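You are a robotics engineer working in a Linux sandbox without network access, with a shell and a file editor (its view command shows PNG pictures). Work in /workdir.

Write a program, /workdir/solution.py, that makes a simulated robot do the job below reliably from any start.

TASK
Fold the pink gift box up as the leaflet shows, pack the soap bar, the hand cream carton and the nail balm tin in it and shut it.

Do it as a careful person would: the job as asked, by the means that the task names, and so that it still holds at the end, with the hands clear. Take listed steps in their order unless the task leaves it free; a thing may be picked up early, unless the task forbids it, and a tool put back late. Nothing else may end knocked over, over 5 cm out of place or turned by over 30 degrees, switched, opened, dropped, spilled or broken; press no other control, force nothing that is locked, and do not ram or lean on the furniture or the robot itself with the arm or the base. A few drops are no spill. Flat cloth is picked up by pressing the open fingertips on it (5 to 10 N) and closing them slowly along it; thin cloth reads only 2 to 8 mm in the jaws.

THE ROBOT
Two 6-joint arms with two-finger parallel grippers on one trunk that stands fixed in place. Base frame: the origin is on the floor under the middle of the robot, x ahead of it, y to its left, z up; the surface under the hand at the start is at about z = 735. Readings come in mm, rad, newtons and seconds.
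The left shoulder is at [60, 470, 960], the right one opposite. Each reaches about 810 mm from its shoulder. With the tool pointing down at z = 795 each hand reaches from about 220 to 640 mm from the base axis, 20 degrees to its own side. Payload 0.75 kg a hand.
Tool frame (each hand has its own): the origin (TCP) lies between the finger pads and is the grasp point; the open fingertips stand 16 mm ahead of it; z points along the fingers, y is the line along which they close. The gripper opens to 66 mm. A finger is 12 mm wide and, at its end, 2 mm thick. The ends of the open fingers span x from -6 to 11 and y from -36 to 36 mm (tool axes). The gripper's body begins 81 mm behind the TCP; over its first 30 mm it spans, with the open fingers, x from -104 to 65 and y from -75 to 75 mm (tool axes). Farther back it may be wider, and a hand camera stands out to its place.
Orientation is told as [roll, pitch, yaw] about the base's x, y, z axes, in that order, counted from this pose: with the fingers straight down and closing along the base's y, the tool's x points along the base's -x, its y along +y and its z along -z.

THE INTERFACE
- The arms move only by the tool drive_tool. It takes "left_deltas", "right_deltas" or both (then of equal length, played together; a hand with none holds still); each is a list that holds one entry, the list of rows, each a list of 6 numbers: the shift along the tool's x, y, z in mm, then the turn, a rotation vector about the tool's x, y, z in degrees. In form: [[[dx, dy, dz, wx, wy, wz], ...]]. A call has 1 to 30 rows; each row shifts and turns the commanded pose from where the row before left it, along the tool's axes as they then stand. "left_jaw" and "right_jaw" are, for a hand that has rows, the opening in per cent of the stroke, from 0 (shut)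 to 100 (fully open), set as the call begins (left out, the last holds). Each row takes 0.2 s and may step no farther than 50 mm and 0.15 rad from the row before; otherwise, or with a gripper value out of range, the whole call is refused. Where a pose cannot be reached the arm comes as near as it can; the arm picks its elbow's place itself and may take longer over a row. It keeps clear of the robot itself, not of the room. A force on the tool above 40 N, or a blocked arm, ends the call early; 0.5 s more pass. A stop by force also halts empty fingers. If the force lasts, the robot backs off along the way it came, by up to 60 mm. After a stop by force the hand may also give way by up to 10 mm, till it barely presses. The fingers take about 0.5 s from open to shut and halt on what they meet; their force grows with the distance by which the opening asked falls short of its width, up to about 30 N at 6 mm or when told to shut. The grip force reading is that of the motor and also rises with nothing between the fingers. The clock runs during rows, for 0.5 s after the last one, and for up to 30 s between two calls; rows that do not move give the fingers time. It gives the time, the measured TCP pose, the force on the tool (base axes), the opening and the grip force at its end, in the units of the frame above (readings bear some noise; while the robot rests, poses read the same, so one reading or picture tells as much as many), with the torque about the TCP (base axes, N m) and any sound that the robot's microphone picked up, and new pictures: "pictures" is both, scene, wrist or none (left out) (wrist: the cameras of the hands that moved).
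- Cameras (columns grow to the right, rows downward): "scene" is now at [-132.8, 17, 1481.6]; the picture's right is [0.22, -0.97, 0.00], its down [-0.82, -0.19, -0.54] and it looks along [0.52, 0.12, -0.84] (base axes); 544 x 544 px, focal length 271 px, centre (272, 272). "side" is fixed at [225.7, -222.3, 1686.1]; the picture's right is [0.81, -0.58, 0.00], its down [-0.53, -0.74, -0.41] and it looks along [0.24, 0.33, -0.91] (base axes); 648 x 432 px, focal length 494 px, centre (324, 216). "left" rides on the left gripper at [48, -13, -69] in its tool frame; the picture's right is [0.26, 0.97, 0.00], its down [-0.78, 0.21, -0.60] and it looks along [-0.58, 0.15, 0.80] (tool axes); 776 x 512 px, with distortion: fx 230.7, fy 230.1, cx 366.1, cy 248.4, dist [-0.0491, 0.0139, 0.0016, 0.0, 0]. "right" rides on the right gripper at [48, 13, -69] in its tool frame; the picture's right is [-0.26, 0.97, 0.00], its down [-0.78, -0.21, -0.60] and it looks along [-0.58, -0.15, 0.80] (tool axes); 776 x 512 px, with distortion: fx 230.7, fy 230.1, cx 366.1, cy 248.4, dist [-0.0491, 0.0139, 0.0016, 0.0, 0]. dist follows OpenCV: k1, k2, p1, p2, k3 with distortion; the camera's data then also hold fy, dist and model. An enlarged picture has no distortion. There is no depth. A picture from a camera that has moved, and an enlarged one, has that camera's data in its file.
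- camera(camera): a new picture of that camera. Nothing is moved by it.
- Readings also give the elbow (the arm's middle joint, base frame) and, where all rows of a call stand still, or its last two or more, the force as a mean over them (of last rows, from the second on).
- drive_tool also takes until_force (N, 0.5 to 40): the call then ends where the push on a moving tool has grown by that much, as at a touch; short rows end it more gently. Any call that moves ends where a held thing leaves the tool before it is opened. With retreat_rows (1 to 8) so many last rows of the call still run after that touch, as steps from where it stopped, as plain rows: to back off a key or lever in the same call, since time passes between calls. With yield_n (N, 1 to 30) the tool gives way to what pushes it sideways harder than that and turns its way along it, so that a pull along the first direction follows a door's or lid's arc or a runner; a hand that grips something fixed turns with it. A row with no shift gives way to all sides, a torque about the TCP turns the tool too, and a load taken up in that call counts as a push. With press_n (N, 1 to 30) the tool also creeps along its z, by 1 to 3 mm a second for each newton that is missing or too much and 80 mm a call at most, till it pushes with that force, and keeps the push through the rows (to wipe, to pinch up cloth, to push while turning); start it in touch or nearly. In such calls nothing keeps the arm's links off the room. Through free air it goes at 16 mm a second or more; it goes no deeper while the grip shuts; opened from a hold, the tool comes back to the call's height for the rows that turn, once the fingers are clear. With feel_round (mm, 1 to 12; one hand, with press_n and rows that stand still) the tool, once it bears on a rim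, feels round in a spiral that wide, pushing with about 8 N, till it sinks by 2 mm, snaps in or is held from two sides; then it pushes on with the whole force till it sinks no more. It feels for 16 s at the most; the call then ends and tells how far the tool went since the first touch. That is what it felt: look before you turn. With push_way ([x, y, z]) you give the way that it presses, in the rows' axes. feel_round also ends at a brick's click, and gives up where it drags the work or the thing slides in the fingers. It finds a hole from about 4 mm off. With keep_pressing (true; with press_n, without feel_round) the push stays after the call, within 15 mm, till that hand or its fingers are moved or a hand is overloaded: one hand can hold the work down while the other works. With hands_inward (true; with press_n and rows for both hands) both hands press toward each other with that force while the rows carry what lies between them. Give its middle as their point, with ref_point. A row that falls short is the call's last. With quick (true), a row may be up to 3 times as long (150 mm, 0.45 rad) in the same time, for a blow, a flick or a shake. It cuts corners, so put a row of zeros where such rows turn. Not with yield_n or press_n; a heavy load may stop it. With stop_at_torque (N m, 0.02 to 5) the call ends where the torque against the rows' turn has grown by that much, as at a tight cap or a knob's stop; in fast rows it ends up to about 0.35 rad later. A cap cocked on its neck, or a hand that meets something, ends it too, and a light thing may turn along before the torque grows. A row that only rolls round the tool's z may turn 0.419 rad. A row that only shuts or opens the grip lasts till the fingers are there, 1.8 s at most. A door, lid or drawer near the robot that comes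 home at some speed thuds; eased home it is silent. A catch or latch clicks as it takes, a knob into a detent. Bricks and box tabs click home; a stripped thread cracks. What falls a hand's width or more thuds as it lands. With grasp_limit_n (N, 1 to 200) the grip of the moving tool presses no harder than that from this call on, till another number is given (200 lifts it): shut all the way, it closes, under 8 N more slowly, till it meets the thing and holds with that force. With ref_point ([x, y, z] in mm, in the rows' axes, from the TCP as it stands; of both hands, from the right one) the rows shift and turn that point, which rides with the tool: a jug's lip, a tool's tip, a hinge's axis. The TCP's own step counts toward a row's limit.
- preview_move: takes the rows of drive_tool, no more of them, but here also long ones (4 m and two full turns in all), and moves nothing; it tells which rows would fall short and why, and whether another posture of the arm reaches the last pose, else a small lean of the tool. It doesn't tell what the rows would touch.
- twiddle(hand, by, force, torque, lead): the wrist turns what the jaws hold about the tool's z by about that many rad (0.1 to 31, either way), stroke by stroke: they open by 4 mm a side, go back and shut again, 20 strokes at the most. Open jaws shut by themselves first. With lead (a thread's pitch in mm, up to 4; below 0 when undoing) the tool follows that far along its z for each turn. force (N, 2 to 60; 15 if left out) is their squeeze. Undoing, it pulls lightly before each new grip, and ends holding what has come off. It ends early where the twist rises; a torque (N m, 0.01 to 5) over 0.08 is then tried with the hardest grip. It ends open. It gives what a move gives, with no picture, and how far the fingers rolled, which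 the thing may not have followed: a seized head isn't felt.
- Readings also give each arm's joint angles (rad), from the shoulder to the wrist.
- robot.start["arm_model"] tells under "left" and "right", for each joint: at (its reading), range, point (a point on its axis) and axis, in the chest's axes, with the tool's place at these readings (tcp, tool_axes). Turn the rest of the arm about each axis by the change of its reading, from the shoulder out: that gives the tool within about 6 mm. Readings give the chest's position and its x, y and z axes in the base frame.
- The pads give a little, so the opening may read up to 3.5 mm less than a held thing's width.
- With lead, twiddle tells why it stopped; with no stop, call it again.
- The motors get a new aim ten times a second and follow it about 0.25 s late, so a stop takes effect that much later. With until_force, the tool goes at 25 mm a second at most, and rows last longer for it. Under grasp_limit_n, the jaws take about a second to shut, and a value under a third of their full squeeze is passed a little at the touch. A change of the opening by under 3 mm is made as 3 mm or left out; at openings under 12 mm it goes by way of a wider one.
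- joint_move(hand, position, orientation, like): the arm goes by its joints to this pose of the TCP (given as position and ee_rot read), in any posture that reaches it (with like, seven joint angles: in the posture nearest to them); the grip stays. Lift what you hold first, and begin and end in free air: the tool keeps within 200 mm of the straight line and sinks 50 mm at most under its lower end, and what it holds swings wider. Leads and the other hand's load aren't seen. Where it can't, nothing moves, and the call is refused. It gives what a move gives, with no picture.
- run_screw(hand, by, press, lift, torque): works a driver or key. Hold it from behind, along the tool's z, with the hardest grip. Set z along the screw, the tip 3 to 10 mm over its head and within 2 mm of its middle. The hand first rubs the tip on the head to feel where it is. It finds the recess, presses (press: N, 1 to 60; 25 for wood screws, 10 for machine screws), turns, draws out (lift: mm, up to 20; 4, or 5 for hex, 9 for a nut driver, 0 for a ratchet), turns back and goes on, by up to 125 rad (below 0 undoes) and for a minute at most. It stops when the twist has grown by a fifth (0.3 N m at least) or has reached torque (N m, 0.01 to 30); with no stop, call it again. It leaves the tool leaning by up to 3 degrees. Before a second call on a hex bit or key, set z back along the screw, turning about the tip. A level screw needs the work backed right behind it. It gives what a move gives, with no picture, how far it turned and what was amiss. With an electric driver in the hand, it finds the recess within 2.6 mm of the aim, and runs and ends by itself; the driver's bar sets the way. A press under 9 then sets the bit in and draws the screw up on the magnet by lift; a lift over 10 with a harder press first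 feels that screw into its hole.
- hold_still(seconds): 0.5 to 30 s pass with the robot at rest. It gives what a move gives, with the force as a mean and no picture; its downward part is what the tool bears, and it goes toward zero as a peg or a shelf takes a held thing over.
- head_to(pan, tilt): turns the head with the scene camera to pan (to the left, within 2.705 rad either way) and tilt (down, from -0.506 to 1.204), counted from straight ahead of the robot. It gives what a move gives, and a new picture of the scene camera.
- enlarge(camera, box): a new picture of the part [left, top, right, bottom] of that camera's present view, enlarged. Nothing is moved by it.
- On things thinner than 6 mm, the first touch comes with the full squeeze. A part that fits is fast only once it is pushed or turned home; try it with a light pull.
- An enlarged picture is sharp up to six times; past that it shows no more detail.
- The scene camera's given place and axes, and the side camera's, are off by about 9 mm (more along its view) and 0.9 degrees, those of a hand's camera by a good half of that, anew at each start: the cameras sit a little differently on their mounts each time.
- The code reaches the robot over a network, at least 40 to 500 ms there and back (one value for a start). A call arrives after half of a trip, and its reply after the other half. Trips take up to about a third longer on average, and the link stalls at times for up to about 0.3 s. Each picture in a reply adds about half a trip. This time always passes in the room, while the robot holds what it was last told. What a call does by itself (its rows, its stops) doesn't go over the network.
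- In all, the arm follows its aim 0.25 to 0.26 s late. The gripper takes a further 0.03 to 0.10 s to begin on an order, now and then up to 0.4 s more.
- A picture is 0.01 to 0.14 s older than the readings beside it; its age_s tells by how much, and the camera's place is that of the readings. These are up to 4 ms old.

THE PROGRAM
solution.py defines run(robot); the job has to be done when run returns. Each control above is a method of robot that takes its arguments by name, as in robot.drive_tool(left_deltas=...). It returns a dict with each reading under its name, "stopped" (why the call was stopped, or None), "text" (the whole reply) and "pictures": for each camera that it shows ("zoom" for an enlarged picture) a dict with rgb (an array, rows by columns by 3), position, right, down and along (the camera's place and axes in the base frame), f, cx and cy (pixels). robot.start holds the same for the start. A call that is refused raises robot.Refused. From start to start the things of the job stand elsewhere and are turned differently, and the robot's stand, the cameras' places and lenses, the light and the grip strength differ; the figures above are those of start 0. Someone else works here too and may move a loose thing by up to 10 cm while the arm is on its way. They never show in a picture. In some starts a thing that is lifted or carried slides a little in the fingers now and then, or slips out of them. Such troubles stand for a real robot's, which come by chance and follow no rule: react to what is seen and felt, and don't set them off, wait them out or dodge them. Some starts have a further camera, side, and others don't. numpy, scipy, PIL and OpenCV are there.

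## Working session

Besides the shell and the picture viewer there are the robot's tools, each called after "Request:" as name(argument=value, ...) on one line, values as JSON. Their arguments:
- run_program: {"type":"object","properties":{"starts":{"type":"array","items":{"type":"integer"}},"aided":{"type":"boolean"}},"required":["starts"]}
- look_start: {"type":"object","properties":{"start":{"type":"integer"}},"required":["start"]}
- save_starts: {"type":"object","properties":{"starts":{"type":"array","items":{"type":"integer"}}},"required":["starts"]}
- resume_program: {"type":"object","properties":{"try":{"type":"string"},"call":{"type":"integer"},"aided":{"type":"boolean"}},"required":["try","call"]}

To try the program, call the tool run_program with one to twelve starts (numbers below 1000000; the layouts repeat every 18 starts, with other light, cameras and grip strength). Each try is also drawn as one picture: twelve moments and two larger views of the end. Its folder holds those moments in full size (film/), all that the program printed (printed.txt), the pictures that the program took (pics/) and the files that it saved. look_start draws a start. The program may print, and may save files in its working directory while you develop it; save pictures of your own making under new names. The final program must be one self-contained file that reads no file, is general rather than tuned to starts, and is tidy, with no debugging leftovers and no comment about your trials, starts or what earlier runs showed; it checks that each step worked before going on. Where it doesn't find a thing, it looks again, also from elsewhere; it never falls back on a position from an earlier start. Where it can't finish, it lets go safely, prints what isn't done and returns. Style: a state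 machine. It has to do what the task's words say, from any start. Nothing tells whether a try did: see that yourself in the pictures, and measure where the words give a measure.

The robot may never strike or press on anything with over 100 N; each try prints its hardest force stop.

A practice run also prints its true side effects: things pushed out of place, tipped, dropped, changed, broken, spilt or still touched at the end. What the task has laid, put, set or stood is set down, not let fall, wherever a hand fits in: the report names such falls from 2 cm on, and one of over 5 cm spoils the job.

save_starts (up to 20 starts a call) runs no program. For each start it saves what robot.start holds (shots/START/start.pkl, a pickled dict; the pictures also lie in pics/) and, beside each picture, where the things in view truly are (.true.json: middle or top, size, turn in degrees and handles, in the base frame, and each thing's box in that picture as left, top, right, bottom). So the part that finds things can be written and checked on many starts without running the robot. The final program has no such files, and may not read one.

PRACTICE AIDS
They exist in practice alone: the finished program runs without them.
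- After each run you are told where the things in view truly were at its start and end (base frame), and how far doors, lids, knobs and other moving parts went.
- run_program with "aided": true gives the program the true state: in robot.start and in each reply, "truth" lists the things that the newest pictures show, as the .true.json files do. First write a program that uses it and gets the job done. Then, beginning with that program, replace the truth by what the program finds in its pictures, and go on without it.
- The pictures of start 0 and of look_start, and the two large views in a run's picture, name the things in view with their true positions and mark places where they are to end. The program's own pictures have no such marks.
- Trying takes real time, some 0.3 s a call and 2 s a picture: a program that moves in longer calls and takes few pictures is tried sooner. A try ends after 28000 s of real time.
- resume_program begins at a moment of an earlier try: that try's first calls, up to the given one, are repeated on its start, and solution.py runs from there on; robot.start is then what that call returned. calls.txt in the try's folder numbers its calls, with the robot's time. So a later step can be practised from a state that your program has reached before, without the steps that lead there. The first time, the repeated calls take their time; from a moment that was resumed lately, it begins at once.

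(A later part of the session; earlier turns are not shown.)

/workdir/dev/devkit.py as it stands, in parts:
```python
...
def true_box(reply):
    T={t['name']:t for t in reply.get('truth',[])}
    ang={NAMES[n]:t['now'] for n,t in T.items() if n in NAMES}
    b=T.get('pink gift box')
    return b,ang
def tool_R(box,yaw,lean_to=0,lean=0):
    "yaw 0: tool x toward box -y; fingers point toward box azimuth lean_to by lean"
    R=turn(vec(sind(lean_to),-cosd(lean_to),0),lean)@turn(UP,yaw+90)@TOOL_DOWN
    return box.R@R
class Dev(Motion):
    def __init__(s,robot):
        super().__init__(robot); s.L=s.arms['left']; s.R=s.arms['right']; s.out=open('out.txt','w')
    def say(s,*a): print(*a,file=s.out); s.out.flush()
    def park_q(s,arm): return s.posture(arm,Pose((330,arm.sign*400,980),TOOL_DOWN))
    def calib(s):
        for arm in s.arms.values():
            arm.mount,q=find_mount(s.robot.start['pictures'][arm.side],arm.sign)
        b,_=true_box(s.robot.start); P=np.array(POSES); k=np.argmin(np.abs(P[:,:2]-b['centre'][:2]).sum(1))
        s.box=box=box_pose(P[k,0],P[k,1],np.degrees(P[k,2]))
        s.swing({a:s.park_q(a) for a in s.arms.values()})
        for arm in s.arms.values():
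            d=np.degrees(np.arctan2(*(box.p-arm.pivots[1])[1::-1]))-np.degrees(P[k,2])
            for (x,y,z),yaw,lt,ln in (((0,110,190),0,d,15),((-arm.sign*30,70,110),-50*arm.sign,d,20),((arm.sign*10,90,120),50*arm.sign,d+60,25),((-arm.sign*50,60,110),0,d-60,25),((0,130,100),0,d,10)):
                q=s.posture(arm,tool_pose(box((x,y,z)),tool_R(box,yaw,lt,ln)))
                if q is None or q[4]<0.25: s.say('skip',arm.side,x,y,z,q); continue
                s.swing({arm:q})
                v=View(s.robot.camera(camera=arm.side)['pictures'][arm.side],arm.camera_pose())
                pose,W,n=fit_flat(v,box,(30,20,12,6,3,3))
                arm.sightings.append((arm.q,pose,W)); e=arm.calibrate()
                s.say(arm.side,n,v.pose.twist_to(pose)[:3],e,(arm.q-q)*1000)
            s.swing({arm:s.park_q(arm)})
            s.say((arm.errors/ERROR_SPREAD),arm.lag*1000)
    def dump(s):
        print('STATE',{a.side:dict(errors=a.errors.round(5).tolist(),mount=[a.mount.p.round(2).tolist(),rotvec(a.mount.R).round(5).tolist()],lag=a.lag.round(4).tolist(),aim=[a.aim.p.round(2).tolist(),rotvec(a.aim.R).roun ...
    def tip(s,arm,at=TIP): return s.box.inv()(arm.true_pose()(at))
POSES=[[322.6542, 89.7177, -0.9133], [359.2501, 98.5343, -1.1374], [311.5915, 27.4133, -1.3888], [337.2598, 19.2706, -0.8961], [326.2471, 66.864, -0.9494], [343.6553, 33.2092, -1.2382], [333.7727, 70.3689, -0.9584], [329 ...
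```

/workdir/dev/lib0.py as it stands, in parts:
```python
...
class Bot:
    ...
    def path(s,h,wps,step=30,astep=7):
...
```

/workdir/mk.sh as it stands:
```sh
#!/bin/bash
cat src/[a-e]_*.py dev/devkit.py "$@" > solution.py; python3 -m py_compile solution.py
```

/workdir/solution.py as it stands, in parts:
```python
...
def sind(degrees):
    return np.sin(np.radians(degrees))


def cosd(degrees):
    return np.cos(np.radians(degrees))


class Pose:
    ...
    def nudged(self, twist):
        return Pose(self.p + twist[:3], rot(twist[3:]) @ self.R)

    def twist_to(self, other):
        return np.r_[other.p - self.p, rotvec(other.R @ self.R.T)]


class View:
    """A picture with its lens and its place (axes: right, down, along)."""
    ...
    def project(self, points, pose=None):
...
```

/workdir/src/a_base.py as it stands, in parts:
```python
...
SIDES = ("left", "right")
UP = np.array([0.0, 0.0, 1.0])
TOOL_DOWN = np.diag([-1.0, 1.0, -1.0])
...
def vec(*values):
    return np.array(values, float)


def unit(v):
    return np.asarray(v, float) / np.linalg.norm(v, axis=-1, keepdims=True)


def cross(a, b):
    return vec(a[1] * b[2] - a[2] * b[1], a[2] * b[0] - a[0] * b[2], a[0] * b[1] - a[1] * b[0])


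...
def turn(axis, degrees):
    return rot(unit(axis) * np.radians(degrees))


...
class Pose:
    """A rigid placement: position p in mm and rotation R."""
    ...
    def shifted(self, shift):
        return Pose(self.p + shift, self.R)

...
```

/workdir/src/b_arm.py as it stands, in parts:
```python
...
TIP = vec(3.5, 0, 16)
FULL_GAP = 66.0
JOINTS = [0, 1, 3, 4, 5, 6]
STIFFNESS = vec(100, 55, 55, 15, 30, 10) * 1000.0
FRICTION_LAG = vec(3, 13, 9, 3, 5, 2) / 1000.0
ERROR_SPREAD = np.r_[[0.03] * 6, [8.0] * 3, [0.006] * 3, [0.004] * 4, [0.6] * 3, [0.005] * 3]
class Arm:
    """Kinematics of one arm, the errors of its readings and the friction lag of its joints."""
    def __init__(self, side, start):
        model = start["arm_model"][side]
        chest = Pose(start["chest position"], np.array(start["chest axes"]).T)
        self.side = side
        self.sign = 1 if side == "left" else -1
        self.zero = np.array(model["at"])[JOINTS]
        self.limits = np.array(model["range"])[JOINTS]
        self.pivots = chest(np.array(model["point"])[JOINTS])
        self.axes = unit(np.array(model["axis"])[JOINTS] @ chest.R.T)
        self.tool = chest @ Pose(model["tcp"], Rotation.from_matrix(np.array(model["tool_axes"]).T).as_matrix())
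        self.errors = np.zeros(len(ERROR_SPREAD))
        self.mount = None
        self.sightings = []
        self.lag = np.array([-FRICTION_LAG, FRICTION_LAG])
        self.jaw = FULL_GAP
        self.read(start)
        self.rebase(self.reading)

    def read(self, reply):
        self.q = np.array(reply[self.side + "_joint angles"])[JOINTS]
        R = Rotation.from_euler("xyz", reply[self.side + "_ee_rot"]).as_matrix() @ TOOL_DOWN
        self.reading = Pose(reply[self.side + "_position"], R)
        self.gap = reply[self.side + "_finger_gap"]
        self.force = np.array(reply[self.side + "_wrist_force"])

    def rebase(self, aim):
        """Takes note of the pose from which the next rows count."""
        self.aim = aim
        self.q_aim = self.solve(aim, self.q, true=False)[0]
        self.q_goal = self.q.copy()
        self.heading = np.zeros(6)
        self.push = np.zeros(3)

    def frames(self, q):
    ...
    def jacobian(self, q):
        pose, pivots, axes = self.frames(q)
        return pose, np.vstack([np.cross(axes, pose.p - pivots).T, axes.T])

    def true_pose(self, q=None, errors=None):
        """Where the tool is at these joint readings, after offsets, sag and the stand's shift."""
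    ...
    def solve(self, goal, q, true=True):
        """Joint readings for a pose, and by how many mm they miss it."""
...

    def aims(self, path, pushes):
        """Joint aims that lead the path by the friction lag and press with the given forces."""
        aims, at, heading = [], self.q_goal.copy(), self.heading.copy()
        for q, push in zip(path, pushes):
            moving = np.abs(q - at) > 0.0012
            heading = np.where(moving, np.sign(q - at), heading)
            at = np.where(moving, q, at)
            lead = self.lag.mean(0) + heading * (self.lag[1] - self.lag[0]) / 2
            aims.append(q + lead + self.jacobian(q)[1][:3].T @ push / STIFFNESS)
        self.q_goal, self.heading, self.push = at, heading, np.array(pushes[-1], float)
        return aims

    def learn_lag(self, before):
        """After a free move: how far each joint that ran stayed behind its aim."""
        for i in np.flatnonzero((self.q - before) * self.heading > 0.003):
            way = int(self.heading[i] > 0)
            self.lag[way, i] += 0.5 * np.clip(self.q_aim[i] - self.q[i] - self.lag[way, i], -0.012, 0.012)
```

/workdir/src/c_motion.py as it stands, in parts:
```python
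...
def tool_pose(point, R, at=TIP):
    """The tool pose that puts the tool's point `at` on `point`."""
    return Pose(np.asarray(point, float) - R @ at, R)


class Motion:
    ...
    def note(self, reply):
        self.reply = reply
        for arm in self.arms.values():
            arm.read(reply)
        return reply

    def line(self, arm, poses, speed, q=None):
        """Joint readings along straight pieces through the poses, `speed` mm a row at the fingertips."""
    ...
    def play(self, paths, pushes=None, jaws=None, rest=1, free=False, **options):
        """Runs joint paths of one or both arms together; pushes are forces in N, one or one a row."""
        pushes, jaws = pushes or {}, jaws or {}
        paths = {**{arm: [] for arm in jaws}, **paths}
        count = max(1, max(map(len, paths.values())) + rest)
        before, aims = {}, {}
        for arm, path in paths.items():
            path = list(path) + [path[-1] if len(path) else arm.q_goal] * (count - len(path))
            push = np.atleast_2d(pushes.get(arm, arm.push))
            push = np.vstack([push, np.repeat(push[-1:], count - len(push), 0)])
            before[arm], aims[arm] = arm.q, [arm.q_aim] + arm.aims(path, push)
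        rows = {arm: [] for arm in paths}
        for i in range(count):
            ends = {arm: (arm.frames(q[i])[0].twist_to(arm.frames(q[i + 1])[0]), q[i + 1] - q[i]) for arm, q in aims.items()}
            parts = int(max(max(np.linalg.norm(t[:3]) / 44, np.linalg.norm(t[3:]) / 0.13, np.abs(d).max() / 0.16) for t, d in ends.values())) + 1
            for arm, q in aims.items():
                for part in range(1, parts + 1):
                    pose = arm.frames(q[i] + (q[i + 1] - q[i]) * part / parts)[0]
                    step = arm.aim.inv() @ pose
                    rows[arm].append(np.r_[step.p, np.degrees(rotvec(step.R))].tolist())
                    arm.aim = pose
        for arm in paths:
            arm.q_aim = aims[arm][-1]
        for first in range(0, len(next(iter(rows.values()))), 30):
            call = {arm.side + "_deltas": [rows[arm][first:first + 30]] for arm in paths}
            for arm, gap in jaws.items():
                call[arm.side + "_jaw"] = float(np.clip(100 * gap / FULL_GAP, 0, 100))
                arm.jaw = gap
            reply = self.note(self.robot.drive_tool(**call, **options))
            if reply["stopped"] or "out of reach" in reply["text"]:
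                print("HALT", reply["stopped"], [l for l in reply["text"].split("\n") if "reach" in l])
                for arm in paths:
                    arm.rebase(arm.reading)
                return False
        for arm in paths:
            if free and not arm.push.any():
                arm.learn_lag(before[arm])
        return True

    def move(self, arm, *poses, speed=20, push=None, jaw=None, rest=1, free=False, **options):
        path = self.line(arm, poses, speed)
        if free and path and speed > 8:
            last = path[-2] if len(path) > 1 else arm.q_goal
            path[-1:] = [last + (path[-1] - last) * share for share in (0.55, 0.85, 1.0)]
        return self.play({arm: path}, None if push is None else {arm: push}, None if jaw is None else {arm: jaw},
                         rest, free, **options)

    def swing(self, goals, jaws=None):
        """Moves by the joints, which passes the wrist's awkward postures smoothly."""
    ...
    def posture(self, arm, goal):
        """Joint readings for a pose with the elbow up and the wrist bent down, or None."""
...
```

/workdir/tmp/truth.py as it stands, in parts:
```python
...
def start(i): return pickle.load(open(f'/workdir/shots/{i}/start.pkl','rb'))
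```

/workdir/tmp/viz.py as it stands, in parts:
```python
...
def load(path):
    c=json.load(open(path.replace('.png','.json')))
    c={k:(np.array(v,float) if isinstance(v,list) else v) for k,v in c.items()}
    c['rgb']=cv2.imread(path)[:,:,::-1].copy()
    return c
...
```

```bash
cd /workdir; R=$(ls -d runs/* | tail -1); cat $R/out.txt
```

```text
left 169 [-1.3 -6.2 -0.9] [0.] [-1.6  6.8 -6.9  9.2  6.3 -1.9]
left 167 [-2.1  3.9 -1.3] [1.2 0.6] [ 2.6  5.8 -2.7  2.1  2.5  8.9]
left 141 [ 1.  -1.7 -1.3] [1.4 1.1 0.6] [ 1.9 -0.6  0.2  1.2  7.   2.9]
left 169 [ 0.4 -0.6 -0.4] [1.2 1.7 0.6 0.3] [ 2.3  4.1  3.6  4.3  0.5 -5.2]
left 140 [ 0.6 -0.3  0.5] [1.  2.  0.5 0.3 1. ] [-4.6 -2.9 11.2 10.3 -2.4 -6. ]
[ 0.5  0.1  0.2 -1.3 -0.8 -0.6 -0.1 -0.2 -0.2 -0.2 -0.6 -0.1 -0.3 -0.5  0.4  0.   0.3 -0.  -0.4  0.   0.8  0.1] [[  5.6 -11.6 -11.2 -13.3  -7.1   7.5]
 [  3.9  11.4   3.2  -4.9   3.5   4.5]]
skip right 0 110 190 None
right 177 [ 9.8 -9.6  3.5] [12.4] [  0.5  13.7 -14.  -12.5   4.9   6.4]
skip right -10 90 120 None
right 152 [ 3.1 -5.4 -1.4] [0.8 0.9] [-1.4  3.7  1.4 -5.3  7.7 -5. ]
skip right 0 130 100 None
[-0.5  0.1 -0.6  1.6  1.1 -2.8  0.8 -0.5  0.5  0.8  1.4 -0.1  0.4  0.1  0.7  0.3  1.   0.2 -0.5 -0.9 -0.2 -0.3] [[-5.2 -6.5 -3.  -0.3 -6.2 -3.7]
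 [ 3.4  5.2  5.2  7.6  3.1  4.5]]
(0, 20, 30) [ 1.6 -0.1  1.5] [-0.3 -0.6 -1.5] [ 2.1 -0.5  1.5] [ 1.6 -1.   1. ]
(20, 20, 10) [0.4 1.  1.5] [ 0.3 -0.1  0.4] [ 0.3 -0.1  0.4] [ 0.3 -0.1  0.4]
(20, 0, 10) [-1.6 -0.2 -4.2] [-1.7 -0.3 -3.4] [ 0.1  0.2 -0.1] [ 0.1  0.2 -0.1]
(-10, 10, 15) [ 1.2 -3.3 -0.6] [ 1.4 -0.5  0.9] [1.2 1.2 1.7] [-2.7 -0.6 -2.2]
(0, 20, 6) [-0.1 -0.9 -0.1] [-0.1 -0.9 -0.1] [0.5 0.4 0.2] [0.5 0.4 0.2]
(0, 0, 0) tip [ 0.3 20.3  3.5] F [-1.6  1.5  3.2] dq [-0.7 14.  -2.9 -3.5 -3.5  3.3]
(0, 0, -2) tip [ 0.4 20.   3.5] F [-0.9  1.6 15.3] dq [-0.7 32.9  6.3 -6.3 -3.9  5.3]
   seen tip [ 1.9 18.8  3.1] 40 [ 0.2 -0.1  0.4] {'name': 'pink gift box', 'centre': [344.0, 34.0, 736.0], 'size': [172.0, 119.0, 2.0], 'yaw': -71.0, 'tilt': 0, 'foot_top_z': [735.0, 737.0]}
(0, 0, -4) tip [ 0.3 20.3  3.5] F [-3.6  3.3 23.5] dq [-0.7 51.9 15.5 -5.2 -4.2  5.3]
(0, 0, -6) tip [ 0.3 20.3  3.5] F [-2.   2.5 34.5] dq [-0.7 70.9 24.7 -6.  -4.5  5.3]
(0, 0, -9) tip [ 1.3 21.   4. ] F [ 0.7 -0.3 -0.1] dq [ 0.4  2.4 -2.5  0.9  2.7  0. ]
(0, 0, -12) tip [ 0.7 21.2  3.3] F [-0.3  1.   3.3] dq [ 1.   0.3 -1.3 -1.9  0.   1. ]
   seen tip [ 3.  20.1  3. ] 44 [-0.  -0.2  0.2] {'name': 'pink gift box', 'centre': [343.0, 35.0, 736.0], 'size': [172.0, 119.0, 2.0], 'yaw': -71.0, 'tilt': 0, 'foot_top_z': [735.0, 737.0]}
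(3, 0, -12) tip [ 1.1 21.4  3.3] F [-1.1  1.1  1.6] dq [ 1.1 -0.7  0.7 -1.3 -0.6 -0.2]
(-3, 0, -12) tip [ 1.2 21.2  3.3] F [-0.2  0.8  1. ] dq [-0.1 -1.1  1.6  0.1 -1.2 -0.6]
(0, 3, -12) tip [ 1.  20.9  3.8] F [-0.8  0.3  1.3] dq [-0.1  0.8 -0.7 -0.4  0.8  1.2]
(0, -3, -12) tip [ 1.1 21.5  3.8] F [-0.5 -1.   3.1] dq [-0.1  0.5  0.3  2.2 -1.7  0.4]
(0, 0, -12) tip [ 0.4 21.4  3.3] F [-0.9  0.8  2.8] dq [ 0.7 -0.1 -0.4 -0.4 -1.5  0.6]
   seen tip [ 2.8 22.3  3.3] 42 [-0.2 -0.1  0.6] {'name': 'pink gift box', 'centre': [343.0, 35.0, 736.0], 'size': [172.0, 119.0, 2.0], 'yaw': -71.0, 'tilt': 0, 'foot_top_z': [735.0, 737.0]}
(0, 0, -6) tip [ 0.9 21.4  3.4] F [ 1.  -1.8 23.7] dq [-1.6 53.5 26.4 -0.5  0.9 -2.9]
(0, 0, 0) tip [ 0.5 21.1  3.4] F [-0.4 -0.2  3.2] dq [-1.6 -3.5 -1.3 -2.1 -0.4 -2.9]
(0, 20, 30) [-1.4  0.9 -0.7] [ 1.9  5.  -0.9] [ 2.2  1.4 -3.3] [ 3.  -0.9 -4. ]
(20, 20, 10) [ 0.3  1.9 -0.5] [ 1.3  0.7 -1.2] [ 1.3  0.8 -1.4] [ 1.6  0.5 -1.9]
(20, 0, 10) [ 6.2  4.6 -5.8] [ 5.3  3.1 -5.5] [ 4.2  0.4 -6.2] [ 4.2  0.1 -5.7]
(-10, 10, 15) [-0.5 -1.4 -0.8] [ 0.1  0.9 -0.1] [ 0.2  0.2 -0.4] [ 0.2  0.2 -0.4]
(0, 20, 6) [-0.   0.5  1. ] [ 2.8  0.  -2.6] [-0.6 -2.  -1.7] [0.2 0.7 0.7]
(0, 0, 0) tip [-0.2 20.6  3.9] F [-0.6 -1.9  3.5] dq [  1.9  -1.4   8.5  26.1 -11.6  -8.3]
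(0, 0, -2) tip [ 0.3 21.6  3.6] F [-1.2 -3.2 15.5] dq [ 3.9 19.1 20.2 20.4 -3.5 -8.3]
   seen tip [ 1.  34.4  3.8] 77 [ 0.1 -0.1  0.6] {'name': 'pink gift box', 'centre': [329.0, 30.0, 736.0], 'size': [172.0, 119.0, 2.0], 'yaw': -71.0, 'tilt': 0, 'foot_top_z': [735.0, 737.0]}
(0, 0, -4) tip [-0.4 21.7  3.9] F [-2.2 -3.8 22.9] dq [ 3.9 40.5 31.9 11.8  3.5 -8.3]
(0, 0, -6) tip [-0.3 21.3  3.7] F [ 0.4 -0.8 29.4] dq [  3.9  61.9  43.6   9.2   6.5 -10.3]
(0, 0, -9) tip [-0.3 21.3  3.7] F [ 0.8  0.6 38.9] dq [  3.9  94.1  61.2   5.3  14.1 -14.3]
(0, 0, -12) tip [-2.  21.9  5.3] F [-0.1  0.1 -0.3] dq [ 1.6  0.7 -0.5 -0.5  0.3  2. ]
   seen tip [-0.7 34.9  5.6] 78 [ 0.1 -0.   0.6] {'name': 'pink gift box', 'centre': [329.0, 31.0, 736.0], 'size': [172.0, 119.0, 2.0], 'yaw': -71.0, 'tilt': 0, 'foot_top_z': [735.0, 737.0]}
(3, 0, -12) tip [-2.8 19.6  3.8] F [-0.3 -1.6  5.3] dq [-1.1  0.1 -0.4  1.3  0.3 -2.7]
(-3, 0, -12) tip [-2.1 18.8  3.6] F [-1.4 -1.4  5.7] dq [-0.8 -0.6  0.4 -0.5 -0.3 -0.1]
(0, 3, -12) tip [-2.2 18.8  3.8] F [ 0.1 -2.2  1.6] dq [-0.3 -0.7  0.8  0.3 -0.9 -0.4]
(0, -3, -12) tip [-1.8 19.8  4.3] F [-1.2 -0.8  2. ] dq [ 0.7  0.   1.2 -0.1 -0.5  1. ]
(0, 0, -12) tip [-2.  19.7  4.2] F [-1.3 -1.4  5.6] dq [ 0.4  1.2 -0.5 -3.   0.5  3.2]
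   seen tip [-0.4 33.9  4. ] 82 [0.  0.  0.6] {'name': 'pink gift box', 'centre': [328.0, 30.0, 736.0], 'size': [172.0, 119.0, 2.0], 'yaw': -72.0, 'tilt': 0, 'foot_top_z': [735.0, 737.0]}
(0, 0, -6) tip [-1.4 20.2  3.5] F [ 3.8  3.1 28.5] dq [  8.9  55.7  37.1 -19.5  19.8   1.8]
(0, 0, 0) tip [-1.9 18.6  3.3] F [3.  1.6 2.4] dq [ 6.9 -7.5 -0.1 -7.7  3.8  7.8]
```

```bash
cd /workdir; python3 - <<'E'
import pickle,numpy as np
np.set_printoptions(suppress=True,linewidth=200,precision=2)
L=pickle.load(open('runs/007_start5/log.pkl','rb'))
for s,F,q,qa,f,t,J in L:
    if f[2]>10 or F==(0,0,0):
        J=J.copy(); J[:3]/=1000
        print(s,F,'tau',-J.T@np.r_[f,t],'dq',((qa-q)*1000).round(1),'M',t,q[4])
E
cat > dev/e6.py <<'E'
def run(robot):
    m=Dev(robot); rng=np.random.default_rng(3); log=[]
    for a in m.arms.values():
        p=Pose((330,a.sign*250,950),TOOL_DOWN)
        m.note(robot.joint_move(hand=a.side,position=p.p.tolist(),orientation=[0,0,0])); a.rebase(p)
        a.learn_lag=lambda b:None
    for k in range(14):
        G={}
        for a in m.arms.values():
            while 1:
                g=Pose((rng.uniform(300,480),a.sign*rng.uniform(120,220),rng.uniform(830,880)),turn(vec(*rng.normal(size=2),0),rng.uniform(0,35))@turn(UP,rng.uniform(-60,60))@TOOL_DOWN)
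                q=m.posture(a,g)
                if q is not None and q[4]>0.4 and abs(q[3])<1.2 and g(vec(0,0,-200))[1]*a.sign>120: G[a]=q; break
        def rec(tag,B):
            for a in m.arms.values(): log.append((a.side,tag,B[a],a.q.copy(),a.q_aim.copy(),a.heading.copy(),a.q_goal.copy(),a.force.copy()))
        B={a:a.q for a in G}; m.swing(G); rec('swing',B)
        for j in range(4):
            B={a:a.q for a in G}; d=unit(rng.normal(size=3))*(25,25,10,4)[j]; sp=(4,12,3,2)[j]
            m.play({a:m.line(a,[a.true_pose(a.q_goal).shifted(d)],sp) for a in G},free=True); rec(j,B)
    pickle.dump(log,open('log.pkl','wb'))
E
./mk.sh dev/e6.py
```

```text
left (0, 0, 0) tau [-0.2   1.12 -0.06 -0.09 -0.56 -0.02] dq [-0.7 14.  -2.9 -3.5 -3.5  3.3] M [0.09, 0.07, 0.02] 1.061
left (0, 0, -2) tau [ 0.1   7.56  3.19 -0.13 -0.49  0.01] dq [-0.7 32.9  6.3 -6.3 -3.9  5.3] M [-0.01, 0.11, -0.01] 1.061
left (0, 0, -4) tau [-0.51 11.3   4.29 -0.41 -1.06 -0.01] dq [-0.7 51.9 15.5 -5.2 -4.2  5.3] M [-0.09, 0.1, 0.01] 1.061
left (0, 0, -6) tau [-0.14 17.14  7.42 -0.41 -1.03  0.06] dq [-0.7 70.9 24.7 -6.  -4.5  5.3] M [0.03, 0.33, -0.06] 1.061
left (0, 0, -6) tau [-0.11 12.8   6.75 -0.1   0.33 -0.02] dq [-1.6 53.5 26.4 -0.5  0.9 -2.9] M [-0.07, 0.12, 0.02] 1.049
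left (0, 0, 0) tau [-0.23  1.75  0.89 -0.12  0.07 -0.  ] dq [-1.6 -3.5 -1.3 -2.1 -0.4 -2.9] M [-0.11, -0.01, 0.0] 1.051
right (0, 0, 0) tau [ 0.23  1.58  0.35  0.01 -0.15  0.01] dq [  1.9  -1.4   8.5  26.1 -11.6  -8.3] M [-0.06, 0.07, 0.03] 0.525
right (0, 0, -2) tau [ 0.32  8.28  3.64 -0.28  0.41 -0.05] dq [ 3.9 19.1 20.2 20.4 -3.5 -8.3] M [-0.08, 0.2, 0.03] 0.522
right (0, 0, -4) tau [ 0.01 12.54  5.77 -0.54  0.85 -0.08] dq [ 3.9 40.5 31.9 11.8  3.5 -8.3] M [0.04, 0.21, 0.01] 0.52
right (0, 0, -6) tau [ 0.37 17.16  9.23 -0.65  2.01 -0.03] dq [  3.9  61.9  43.6   9.2   6.5 -10.3] M [0.01, 0.23, 0.07] 0.522
right (0, 0, -9) tau [ 0.24 23.23 12.98 -1.09  3.11 -0.15] dq [  3.9  94.1  61.2   5.3  14.1 -14.3] M [0.24, 0.27, -0.01] 0.522
right (0, 0, -6) tau [ 0.94 17.66 10.78 -1.09  2.67 -0.1 ] dq [  8.9  55.7  37.1 -19.5  19.8   1.8] M [0.1, 0.31, 0.06] 0.48
right (0, 0, 0) tau [ 1.02  1.98  1.79 -0.02  0.72  0.  ] dq [ 6.9 -7.5 -0.1 -7.7  3.8  7.8] M [-0.04, 0.06, 0.03] 0.482
```

Request:
run_program(starts=[5,2])

```text
start 5: the program ran to its end; ended at 167 s after 73 calls; force stops 0; side effects: none; picture: runs/008_start5/film.png
truly, at the start (base frame, mm): pink gift box middle [344.0, 34.0, 736.0], turned -71.0 degrees; soap bar middle [568.0, -235.0, 749.0], turned 152.0 degrees; pink gift box inside top [345.0, 34.0, 737.0], turned -71.0 degrees; hand cream carton middle [470.0, -223.0, 749.0], turned -126.0 degrees; nail balm tin middle [517.0, -309.0, 748.0], turned 146.0 degrees; gift goods tray middle [513.0, -252.0, 739.0], turned 146.0 degrees; pink gift box back wall middle [425.0, 62.0, 736.0], turned to -0.0 degrees (shut 90.0, open 0.0); pink gift box front wall middle [263.0, 6.0, 736.0], turned to -0.0 degrees (shut 90.0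, open 0.0); pink gift box left side middle [307.0, 140.0, 736.0], turned to -0.0 degrees (shut 90.0, open 0.0); pink gift box wall top middle [236.0, -4.0, 736.0], turned to -0.0 degrees (shut 90.0, open 0.0); pink gift box left back ear middle [387.0, 167.0, 736.0], turned to 0.0 degrees (shut 90.0, open 0.0); pink gift box right side middle [380.0, -72.0, 736.0], turned to -0.0 degrees (shut 90.0, open 0.0); pink gift box left front ear middle [225.0, 111.0, 736.0], turned to -0.0 degrees (shut 90.0, open 0.0); pink gift box right back ear middle [460.0, -44.0, 736.0], turned to 0.0 degrees (shut 90.0, open 0.0); pink gift box inner wall middle [209.0, -13.0, 736.0], turned to -0.0 degrees (shut 90.0, open 0.0); pink gift box right front ear middle [298.0, -100.0, 736.0], turned to -0.0 degrees (shut 90.0, open 0.0)
truly, at the end (base frame, mm): pink gift box middle [344.0, 34.0, 736.0], turned -71.0 degrees; soap bar middle [568.0, -235.0, 749.0], turned 152.0 degrees; pink gift box inside top [345.0, 34.0, 737.0], turned -71.0 degrees; hand cream carton middle [470.0, -223.0, 749.0], turned -126.0 degrees; nail balm tin middle [517.0, -309.0, 748.0], turned 146.0 degrees; pink gift box left lid wing middle [472.0, 186.0, 736.0], turned to 0.0 degrees (shut 90.0, open 0.0); pink gift box right front ear middle [298.0, -100.0, 736.0], turned to -0.0 degrees (shut 90.0, open 0.0); pink gift box left back ear middle [387.0, 167.0, 736.0], turned to 0.0 degrees (shut 90.0, open 0.0); pink gift box right side middle [380.0, -72.0, 736.0], turned to -0.0 degrees (shut 90.0, open 0.0); pink gift box lid middle [502.0, 89.0, 736.0], turned to -0.0 degrees (shut 90.0, open 0.0); pink gift box back wall middle [425.0, 62.0, 736.0], turned to -0.0 degrees (shut 90.0, open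 0.0); pink gift box lid flap middle [576.0, 114.0, 736.0], turned to -0.0 degrees (shut 90.0, open 0.0); pink gift box front wall middle [263.0, 6.0, 736.0], turned to -0.0 degrees (shut 90.0, open 0.0); pink gift box right back ear middle [460.0, -44.0, 736.0], turned to 0.0 degrees (shut 90.0, open 0.0); pink gift box left side middle [307.0, 140.0, 736.0], turned to -0.0 degrees (shut 90.0, open 0.0); pink gift box wall top middle [236.0, -4.0, 736.0], turned to -0.0 degrees (shut 90.0, open 0.0)
truly, parts that move: pink gift box back wall turns from 90 (shut) to 0 (open) degrees: -0 at the start, -0 to -0 on the way, -0 at the end; pink gift box front wall turns from 90 (shut) to 0 (open) degrees: -0 at the start, -0 to -0 on the way, -0 at the end; pink gift box left side turns from 90 (shut) to 0 (open) degrees: -0 at the start, -0 to -0 on the way, -0 at the end; pink gift box wall top turns from 90 (shut) to 0 (open) degrees: -0 at the start, -0 to -0 on the way, -0 at the end; pink gift box left back ear turns from 90 (shut) to 0 (open) degrees: 0 at the start, 0 to 0 on the way, 0 at the end; pink gift box right side turns from 90 (shut) to 0 (open) degrees: -0 at the start, -0 to -0 on the way, -0 at the end; pink gift box left front ear turns from 90 (shut) to 0 (open) degrees: -0 at the start, -0 to -0 on the way, -0 at the end; pink gift box right back ear turns from 90 (shut) to 0 (open) degrees: 0 at the start, 0 to 0 on the way, 0 at the end

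start 2: the program ran to its end; ended at 182 s after 73 calls; force stops 0; side effects: none; picture: runs/008_start2/film.png
truly, at the start (base frame, mm): pink gift box middle [312.0, 28.0, 736.0], turned -80.0 degrees; soap bar middle [482.0, -274.0, 749.0], turned 122.0 degrees; pink gift box inside top [313.0, 28.0, 737.0], turned -80.0 degrees; hand cream carton middle [402.0, -215.0, 749.0], turned -156.0 degrees; nail balm tin middle [401.0, -314.0, 748.0], turned 116.0 degrees; pink gift box back wall middle [396.0, 43.0, 736.0], turned to -0.0 degrees (shut 90.0, open 0.0); pink gift box right side middle [332.0, -82.0, 736.0], turned to -0.0 degrees (shut 90.0, open 0.0); pink gift box right back ear middle [415.0, -67.0, 736.0], turned to 0.0 degrees (shut 90.0, open 0.0); pink gift box front wall middle [227.0, 12.0, 736.0], turned to -0.0 degrees (shut 90.0, open 0.0); pink gift box lid middle [477.0, 58.0, 736.0], turned to -0.0 degrees (shut 90.0, open 0.0); pink gift box left side middle [291.0, 138.0, 736.0], turned to -0.0 degrees (shut 90.0, open 0.0); pink gift box left back ear middle [375.0, 153.0, 736.0], turned to 0.0 degrees (shut 90.0, open 0.0); pink gift box wall top middle [199.0, 7.0, 736.0], turned to -0.0 degrees (shut 90.0, open 0.0); pink gift box right front ear middle [247.0, -98.0, 736.0], turned to -0.0 degrees (shut 90.0, open 0.0); pink gift box right lid wing middle [498.0, -41.0, 736.0], turned to 0.0 degrees (shut 90.0, open 0.0); pink gift box left lid wing middle [461.0, 159.0, 736.0], turned to 0.0 degrees (shut 90.0, open 0.0)
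truly, at the end (base frame, mm): pink gift box middle [312.0, 28.0, 736.0], turned -80.0 degrees; soap bar middle [482.0, -274.0, 749.0], turned 122.0 degrees; pink gift box inside top [313.0, 28.0, 737.0], turned -80.0 degrees; hand cream carton middle [402.0, -215.0, 749.0], turned -156.0 degrees; nail balm tin middle [401.0, -314.0, 748.0], turned 116.0 degrees; pink gift box left lid wing middle [461.0, 159.0, 736.0], turned to 0.0 degrees (shut 90.0, open 0.0); pink gift box right side middle [332.0, -82.0, 736.0], turned to -0.0 degrees (shut 90.0, open 0.0); pink gift box right front ear middle [247.0, -98.0, 736.0], turned to -0.0 degrees (shut 90.0, open 0.0); pink gift box left back ear middle [375.0, 153.0, 736.0], turned to 0.0 degrees (shut 90.0, open 0.0); pink gift box right back ear middle [415.0, -67.0, 736.0], turned to 0.0 degrees (shut 90.0, open 0.0); pink gift box lid middle [477.0, 58.0, 736.0], turned to -0.0 degrees (shut 90.0, open 0.0); pink gift box lid flap middle [553.0, 72.0, 736.0], turned to -0.0 degrees (shut 90.0, open 0.0); gift goods tray middle [426.0, -262.0, 739.0], turned 116.0 degrees; pink gift box back wall middle [396.0, 43.0, 736.0], turned to -0.0 degrees (shut 90.0, open 0.0); pink gift box front wall middle [227.0, 12.0, 736.0], turned to -0.0 degrees (shut 90.0, open 0.0); pink gift box left side middle [291.0, 138.0, 736.0], turned to -0.0 degrees (shut 90.0, open 0.0)
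truly, parts that move: pink gift box back wall turns from 90 (shut) to 0 (open) degrees: -0 at the start, -0 to -0 on the way, -0 at the end; pink gift box right side turns from 90 (shut) to 0 (open) degrees: -0 at the start, -0 to -0 on the way, -0 at the end; pink gift box right back ear turns from 90 (shut) to 0 (open) degrees: 0 at the start, 0 to 0 on the way, 0 at the end; pink gift box front wall turns from 90 (shut) to 0 (open) degrees: -0 at the start, -0 to -0 on the way, -0 at the end; pink gift box lid turns from 90 (shut) to 0 (open) degrees: -0 at the start, -0 to -0 on the way, -0 at the end; pink gift box left side turns from 90 (shut) to 0 (open) degrees: -0 at the start, -0 to -0 on the way, -0 at the end; pink gift box left back ear turns from 90 (shut) to 0 (open) degrees: 0 at the start, 0 to 0 on the way, 0 at the end; pink gift box wall top turns from 90 (shut) to 0 (open) degrees: -0 at the start, -0 to -0 on the way, -0 at the end
```

```bash
cd /workdir; python3 - <<'E'
import pickle,numpy as np,sys
sys.path.insert(0,'tmp'); from truth import start
exec(open('src/a_base.py').read()+open('src/b_arm.py').read())
np.set_printoptions(suppress=True,linewidth=200,precision=1)
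for st in (5,2):
  L=pickle.load(open(f'runs/008_start{st}/log.pkl','rb'))
  for side in SIDES:
    arm=Arm(side,start(st))
    D=[l for l in L if l[0]==side]
    q=np.array([l[3] for l in D]); lag=np.array([l[4]-l[3] for l in D])*1000; hd=np.array([l[5] for l in D]); mv=np.array([l[3]-l[2] for l in D])*1000; tag=np.array([str(l[1]) for l in D])
    G=[]
    for qq in q:
        p,P,A=arm.frames(qq); G.append((np.cross(P[5]-P,-UP)*A).sum(1)/100)
    G=np.array(G)
    print(st,side)
    for j in range(6):
        ok=mv[:,j]*hd[:,j]>3
        A=np.c_[np.ones(len(q)),hd[:,j]][ok]; x=np.linalg.lstsq(A,lag[ok,j],rcond=None)[0]; r=lag[ok,j]-A@x
        g=G[:,j]-G[:,j].mean(); A2=np.c_[np.ones(len(q)),hd[:,j],g,g*hd[:,j],mv[:,j]*(tag!='swing')/50][ok]; x2=np.linalg.lstsq(A2,lag[ok,j],rcond=None)[0]
        print('  ',j,ok.sum(),x,'rms',r.std().round(1),x2,(lag[ok,j]-A2@x2).std().round(1),{str(t):(round(float((r*hd[ok,j])[tag[ok]==t].mean()),1),round(float(r[tag[ok]==t].std()),1)) for t in np.unique(tag[ok])})
    E=np.array([arm.frames(l[3])[0](TIP)-arm.frames(l[6])[0](TIP) for l in D]); print('   tip err mean',E.mean(0),'sd',E.std(0))
E
```

```text
5 left
   0 61 [1.1 2.8] rms 1.8 [1.1 2.6 0.  0.  0.5] 1.8 {'0': (-0.2, 2.1), '1': (-0.4, 1.8), '2': (0.5, 1.9), '3': (0.0, 1.0), 'swing': (0.2, 1.4)}
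   1 65 [-12.8  12.7] rms 3.1 [-13.2  12.4  -3.1   3.1   1.6] 2.4 {'0': (-0.1, 3.2), '1': (1.4, 2.9), '2': (-0.3, 3.1), '3': (0.3, 2.5), 'swing': (-1.2, 3.3)}
   2 69 [-11.3   7.3] rms 3.8 [-11.3   6.9  -2.1   3.    0.4] 3.7 {'0': (1.0, 3.3), '1': (-0.1, 3.4), '2': (0.1, 4.4), '3': (-1.0, 3.2), 'swing': (0.1, 4.4)}
   3 52 [1.4 2.6] rms 3.4 [ 1.4  2.5 -4.5  1.1 -0.6] 3.3 {'0': (0.9, 3.6), '1': (-1.2, 3.1), '2': (-0.7, 3.1), '3': (-3.5, 3.7), 'swing': (1.9, 3.1)}
   4 65 [0.7 3.2] rms 3.4 [ 0.6  3.5 -4.2  1.4 -0.5] 3.2 {'0': (-0.4, 3.2), '1': (-0.8, 3.4), '2': (-0.1, 3.5), '3': (0.6, 3.5), 'swing': (0.8, 3.1)}
   5 61 [1.  2.3] rms 4.9 [ 1.   3.1  0.   0.  -1.6] 4.9 {'0': (-0.0, 4.8), '1': (-1.9, 4.1), '2': (-1.3, 5.5), '3': (-0.6, 4.1), 'swing': (3.1, 5.2)}
   tip err mean [-4.   4.4 -8.4] sd [1.4 0.9 1.7]
5 right
   0 66 [-0.4  3. ] rms 1.2 [-0.3  3.3  0.   0.  -0.7] 1.2 {'0': (0.2, 0.8), '1': (-0.3, 1.4), '2': (0.1, 0.8), '3': (-0.4, 0.9), 'swing': (0.3, 1.2)}
   1 63 [-19.6  14.1] rms 4.4 [-19.6  14.6  -6.5   3.4  -0.9] 2.5 {'0': (-0.5, 5.0), '1': (-0.2, 4.1), '2': (2.1, 3.8), '3': (-1.1, 4.4), 'swing': (-0.3, 4.4)}
   2 68 [-5.   6.6] rms 3.9 [-5.1  7.3 -3.  -0.9 -1. ] 3.8 {'0': (-0.4, 3.1), '1': (-0.9, 5.6), '2': (1.7, 3.9), '3': (-0.4, 2.8), 'swing': (0.1, 3.4)}
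   3 44 [1.  2.2] rms 3.1 [  1.    1.4 -12.2   0.    2.2] 2.5 {'0': (-1.1, 2.2), '1': (1.4, 3.5), '2': (-0.3, 3.0), '3': (-2.6, 2.2), 'swing': (0.6, 3.4)}
   4 64 [-1.2  3.9] rms 3.5 [-1.3  4.5 -3.2 -1.9 -1.2] 3.3 {'0': (0.6, 2.3), '1': (-1.3, 4.3), '2': (-0.1, 3.6), '3': (0.7, 3.3), 'swing': (0.3, 3.4)}
   5 68 [-1.  2.] rms 3.4 [-0.9  2.3  0.   0.  -0.8] 3.4 {'0': (-0.6, 2.4), '1': (1.4, 4.1), '2': (-1.3, 2.8), '3': (-1.5, 3.5), 'swing': (1.8, 3.2)}
   tip err mean [ -3.5  -2.9 -10.1] sd [0.9 1.  2.2]
2 left
   0 63 [0.7 2.8] rms 1.8 [ 0.7  2.9  0.   0.  -0.3] 1.8 {'0': (0.1, 1.2), '1': (-0.3, 2.1), '2': (0.1, 1.7), '3': (-0.4, 2.4), 'swing': (0.4, 1.5)}
   1 67 [-13.2  11.7] rms 3.1 [-13.7  11.7  -2.9   3.9   1. ] 2.5 {'0': (-0.4, 2.2), '1': (1.3, 3.1), '2': (-0.4, 3.9), '3': (1.1, 2.7), 'swing': (-1.7, 3.2)}
   2 68 [-11.5   7.2] rms 4.1 [-11.4   6.4  -4.5   2.5   1. ] 3.8 {'0': (1.0, 3.2), '1': (0.7, 3.4), '2': (-0.5, 4.9), '3': (-0.6, 3.8), 'swing': (-0.8, 4.8)}
   3 54 [1.8 2.5] rms 3.6 [  1.1   2.  -10.1  -4.3  -1.5] 3.1 {'0': (0.1, 3.3), '1': (-0.4, 3.9), '2': (-1.2, 3.5), '3': (-2.3, 3.5), 'swing': (1.8, 3.2)}
   4 66 [1.3 3.1] rms 3.4 [1.3 2.9 0.  2.6 0.4] 3.3 {'0': (0.2, 2.7), '1': (0.1, 3.3), '2': (0.3, 4.0), '3': (0.5, 2.9), 'swing': (-1.0, 3.6)}
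   5 61 [0.8 1.5] rms 4.4 [ 0.8  1.7  0.   0.  -0.6] 4.4 {'0': (1.1, 4.0), '1': (0.2, 3.7), '2': (-1.8, 2.9), '3': (-3.2, 5.9), 'swing': (2.6, 5.0)}
   tip err mean [-4.1  4.4 -8.7] sd [1.3 1.  1.7]
2 right
   0 65 [-0.6  3.1] rms 1.4 [-0.6  3.   0.   0.   0.3] 1.4 {'0': (-0.1, 1.0), '1': (-0.3, 1.6), '2': (0.6, 1.4), '3': (-0.1, 1.3), 'swing': (-0.1, 1.1)}
   1 62 [-20.2  14.2] rms 4.2 [-20.3  14.7  -6.5   3.4  -0.8] 2.2 {'0': (-0.1, 3.8), '1': (-0.3, 3.3), '2': (1.9, 4.4), '3': (-0.5, 5.3), 'swing': (-1.0, 3.6)}
   2 67 [-3.4  6.2] rms 3.6 [-3.3  6.9  1.7  2.  -0.9] 3.5 {'0': (-0.9, 3.4), '1': (-0.6, 3.9), '2': (1.8, 3.7), '3': (1.6, 4.0), 'swing': (-1.5, 2.1)}
   3 45 [0.8 2.9] rms 3.8 [  0.9   1.6 -13.6   0.8   5. ] 3.0 {'0': (-1.4, 3.2), '1': (1.2, 4.8), '2': (-1.4, 4.9), '3': (0.2, 1.0), 'swing': (0.7, 2.4)}
   4 66 [-2.7  3.9] rms 3.4 [-2.7  4.1 -3.9  2.7 -0.6] 3.3 {'0': (0.3, 3.6), '1': (-0.2, 3.1), '2': (-0.2, 3.2), '3': (1.3, 3.7), 'swing': (-0.8, 2.5)}
   5 65 [-0.5  3.2] rms 3.6 [-0.6  2.7  0.   0.   1.4] 3.6 {'0': (-1.0, 3.1), '1': (1.0, 4.0), '2': (0.8, 3.4), '3': (-2.2, 4.1), 'swing': (1.1, 3.1)}
   tip err mean [-3.5 -2.8 -9.9] sd [0.9 1.  2.2]
```

```bash
cd /workdir; python3 - <<'E'
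import re
s=open('src/b_arm.py').read()
s=s.replace("STIFFNESS = vec(100, 55, 55, 15, 30, 10) * 1000.0","STIFFNESS = vec(250, 250, 230, 50, 120, 30) * 1000.0")
s=s.replace("FRICTION_LAG = vec(3, 13, 9, 3, 5, 2) / 1000.0","FRICTION_LAG = vec(2.9, 13, 7, 2.5, 3.5, 2.3) / 1000.0")
s=s.replace("        self.lag = np.array([-FRICTION_LAG, FRICTION_LAG])\n","        self.droop = np.zeros(6)\n")
i=s.index("    def aims(")
s=s[:i]+'''    def aims(self, path, pushes):
        """Poses to command, which lead the path by the friction lag and press with the given forces."""
        aims = []
        for q, push in zip(path, pushes):
            moving = np.abs(q - self.q_goal) > 0.0008
            self.heading = np.where(moving, np.sign(q - self.q_goal), self.heading)
            self.q_goal = np.where(moving, q, self.q_goal)
            pose, J = self.jacobian(q)
            lag = FRICTION_LAG * vec(1, 0.034 * np.linalg.norm((pose(WRIST) - self.pivots[1])[:2]) / 13, 1, 1, 1, 1)
            torque = J[:3].T @ push + J[3:].T @ cross(pose.R @ TIP, push)
            aims.append(self.frames(q + self.heading * lag + torque / STIFFNESS)[0].nudged(self.droop))
        self.q_goal, self.push = np.array(path[-1]), np.array(pushes[-1], float)
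        return aims

    def learn_droop(self, gain):
        """After a free move: takes up a share of what the tool still misses."""
        miss = self.frames(self.q)[0].twist_to(self.frames(self.q_goal)[0])
        if np.linalg.norm(miss[:3]) < 20:
            self.droop += gain * miss * vec(1, 1, 1, 0.5, 0.5, 0.5)
'''
s=s.replace("        self.q_aim = self.solve(aim, self.q, true=False)[0]\n","")
s=s.replace("FULL_GAP = 66.0","WRIST = vec(0, 0, -100)\nFULL_GAP = 66.0")
open('src/b_arm.py','w').write(s)
s=open('src/c_motion.py').read()
a=s.index("        before, aims = {}, {}"); b=s.index("        for first in range(0")
s=s[:a]+'''        aims = {}
        for arm, path in paths.items():
            path = list(path) + [path[-1] if len(path) else arm.q_goal] * (count - len(path))
            push = np.atleast_2d(pushes.get(arm, arm.push))
            aims[arm] = arm.aims(path, np.vstack([push, np.repeat(push[-1:], count - len(push), 0)]))
        rows = {arm: [] for arm in paths}
        for i in range(count):
            steps = {arm: arm.aim.twist_to(aims[arm][i]) for arm in paths}
            parts = 1 + int(max(max(np.linalg.norm(s[:3]) / 48, np.linalg.norm(s[3:]) / 0.145) for s in steps.values()))
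            for arm, step in steps.items():
                for _ in range(parts):
                    back = arm.aim.R.T
                    rows[arm].append(np.r_[back @ step[:3] / parts, np.degrees(back @ step[3:]) / parts].tolist())
                    arm.aim = arm.aim.nudged(step / parts)
'''+s[b:]
s=s.replace("count = max(1, max(map(len, paths.values())) + rest)","count = max(1, max(map(len, paths.values())), *(len(np.atleast_2d(p)) for p in pushes.values())) + rest")
s=s.replace("arm.learn_lag(before[arm])","arm.learn_droop(0.5)")
open('src/c_motion.py','w').write(s)
s=open('dev/devkit.py').read()
s=s.replace(",arm.lag*1000)",",arm.droop)")
a=s.index("    def dump(s):"); b=s.index("    def tip(")
s=s[:a]+'''    def dump(s,name):
        d={k:v for k,v in s.__dict__.items() if k not in('robot','reply','out')}
        open(f'ck_{name}_{s.robot.n}.pkl','wb').write(pickle.dumps(_plain(d,{})))
    def shot(s,tag='',cam='side',w=200,at=(0,30,20)):
        c=s.cams[cam]; u=c.project(s.box(at)); k=c.focal[0]/np.linalg.norm(s.box(at)-c.pose.p); h=w*k*c.size[1]/c.size[0]; w=w*k
        u=np.clip(u,[w+1,h+1],np.array(c.size)-[w+1,h+1])
        r=s.robot.enlarge(camera=cam,box=[int(u[0]-w),int(u[1]-h),int(u[0]+w),int(u[1]+h)])
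        b,ang=true_box(r)
        s.say(tag,'|',b and (b['centre'],b['yaw'],b['tilt']),{k:v for k,v in ang.items() if abs(v)>0.5})
        return r
'''+s[b:]
s=s.replace("super().__init__(robot); s.L","super().__init__(Count(robot)); s.cams={k:lens(robot.start['pictures'][k]) for k in('scene','side')}; s.L")
s=s.replace("class Dev(Motion):",'''def lens(p):
    v=View(p); v.rgb=v.smooth=v.light=v.pink=None; return v
class Count:
    def __init__(s,r,n=0): s._r=r; s.n=n; s.start=r.start; s.Refused=r.Refused
    def __getattr__(s,k):
        f=getattr(s._r,k)
        def g(**kw): s.n+=1; return f(**kw)
        return g
def _plain(o,memo):
    if isinstance(o,dict): return {'__d':[(_plain(k,memo),_plain(v,memo)) for k,v in o.items()]}
    if isinstance(o,(list,tuple)): return type(o)(_plain(v,memo) for v in o)
    if type(o).__name__ in globals() and hasattr(o,'__dict__') and not isinstance(o,np.ndarray):
        if id(o) in memo: return {'__r':id(o)}
        memo[id(o)]=1
        return {'__c':type(o).__name__,'id':id(o),'v':_plain({k:v for k,v in o.__dict__.items() if k not in('robot','reply','out','rgb','smooth','light','pink')},memo)}
    return o
def _build(o,memo):
    if isinstance(o,dict):
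        if '__d' in o: return {_build(k,memo):_build(v,memo) for k,v in o['__d']}
        if '__r' in o: return memo[o['__r']]
        x=memo[o['id']]=object.__new__(globals()[o['__c']]); x.__dict__.update(_build(o['v'],memo)); return x
    if isinstance(o,(list,tuple)): return type(o)(_build(v,memo) for v in o)
    return o
def resume(robot):
    import base64
    m=object.__new__(Dev); m.__dict__.update(_build(pickle.loads(base64.b64decode(CK)),{})); m.robot=Count(robot,CKN); m.reply=robot.start; m.out=open('out.txt','w'); return m
class Dev(Motion):''')
s=s.replace("((0,110,190),0,d,15)","((0,110,190),0,d,15 if arm.sign>0 else 35)").replace("((0,130,100),0,d,10))","((0,130,100),0,d,10),((60,40,130),20,d+30,30))")
open('dev/devkit.py','w').write(s)
E
cat > mk.sh <<'E'
#!/bin/bash
# mk.sh experiment.py [checkpoint.pkl]
cat src/[a-e]_*.py dev/devkit.py $1 > solution.py
if [ -n "$2" ]; then python3 -c "
import base64,sys,re
f='$2'; n=re.search(r'_(\d+)\.pkl',f).group(1)
print('CK=',base64.b64encode(open(f,'rb').read())); print('CKN=',n); print(f,'call',n,file=sys.stderr)" >> solution.py; fi
python3 -m py_compile solution.py
E
cat > dev/e7.py <<'E'
def run(robot):
    m=Dev(robot); m.calib(); box=m.box; L=m.L; R=m.R
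    m.dump('cal')
    Q=tool_R(box,90,150,22)
    m.swing({R:m.posture(R,tool_pose(box((45,0,50)),Q))},{R:66})
    m.say(R.q)
    for p in((45,0,25),(45,0,14)):
        g=tool_pose(box(p),Q); m.move(R,g,free=True); m.say(m.tip(R)-p)
    Q=tool_R(box,0,180,20)
    Q=tool_R(box,90,180,22)
    g=tool_pose(box((45,0,12)),Q); m.move(R,g,free=True); m.say(m.tip(R))
    m.move(R,tool_pose(box((45,0,3)),Q),speed=2); m.say(m.tip(R),R.force)
    m.move(R,push=np.linspace(R.push,(0,0,-6),3),rest=3); m.say(m.tip(R),R.force)
    Q=tool_R(box,0,0,0)
    m.swing({L:m.posture(L,tool_pose(box((-160,0,50)),Q))},{L:0})
    m.shot('held')
    m.dump('held')
    # vertical closed fingers: touch table, push edge, lift
    m.move(L,tool_pose(box((-150,0,12)),Q),free=True); m.say(m.tip(L))
    m.move(L,tool_pose(box((-150,0,-1)),Q),speed=2,rest=2); m.say('table',m.tip(L),L.force)
    z=m.tip(L)[2]
    for x in(-143,-140,-137,-134):
        m.move(L,tool_pose(box((x,0,z-1)),Q),speed=2); m.say(x,m.tip(L),L.force)
    m.shot('pushed')
    for a in(5,10,20,30):
        m.move(L,tool_pose(box((-86-48*cosd(a),0,z+52*sind(a))),Q),speed=2); m.say(a,m.tip(L),L.force); m.shot(a)
E
./mk.sh dev/e7.py
```

```text
(no output)
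```

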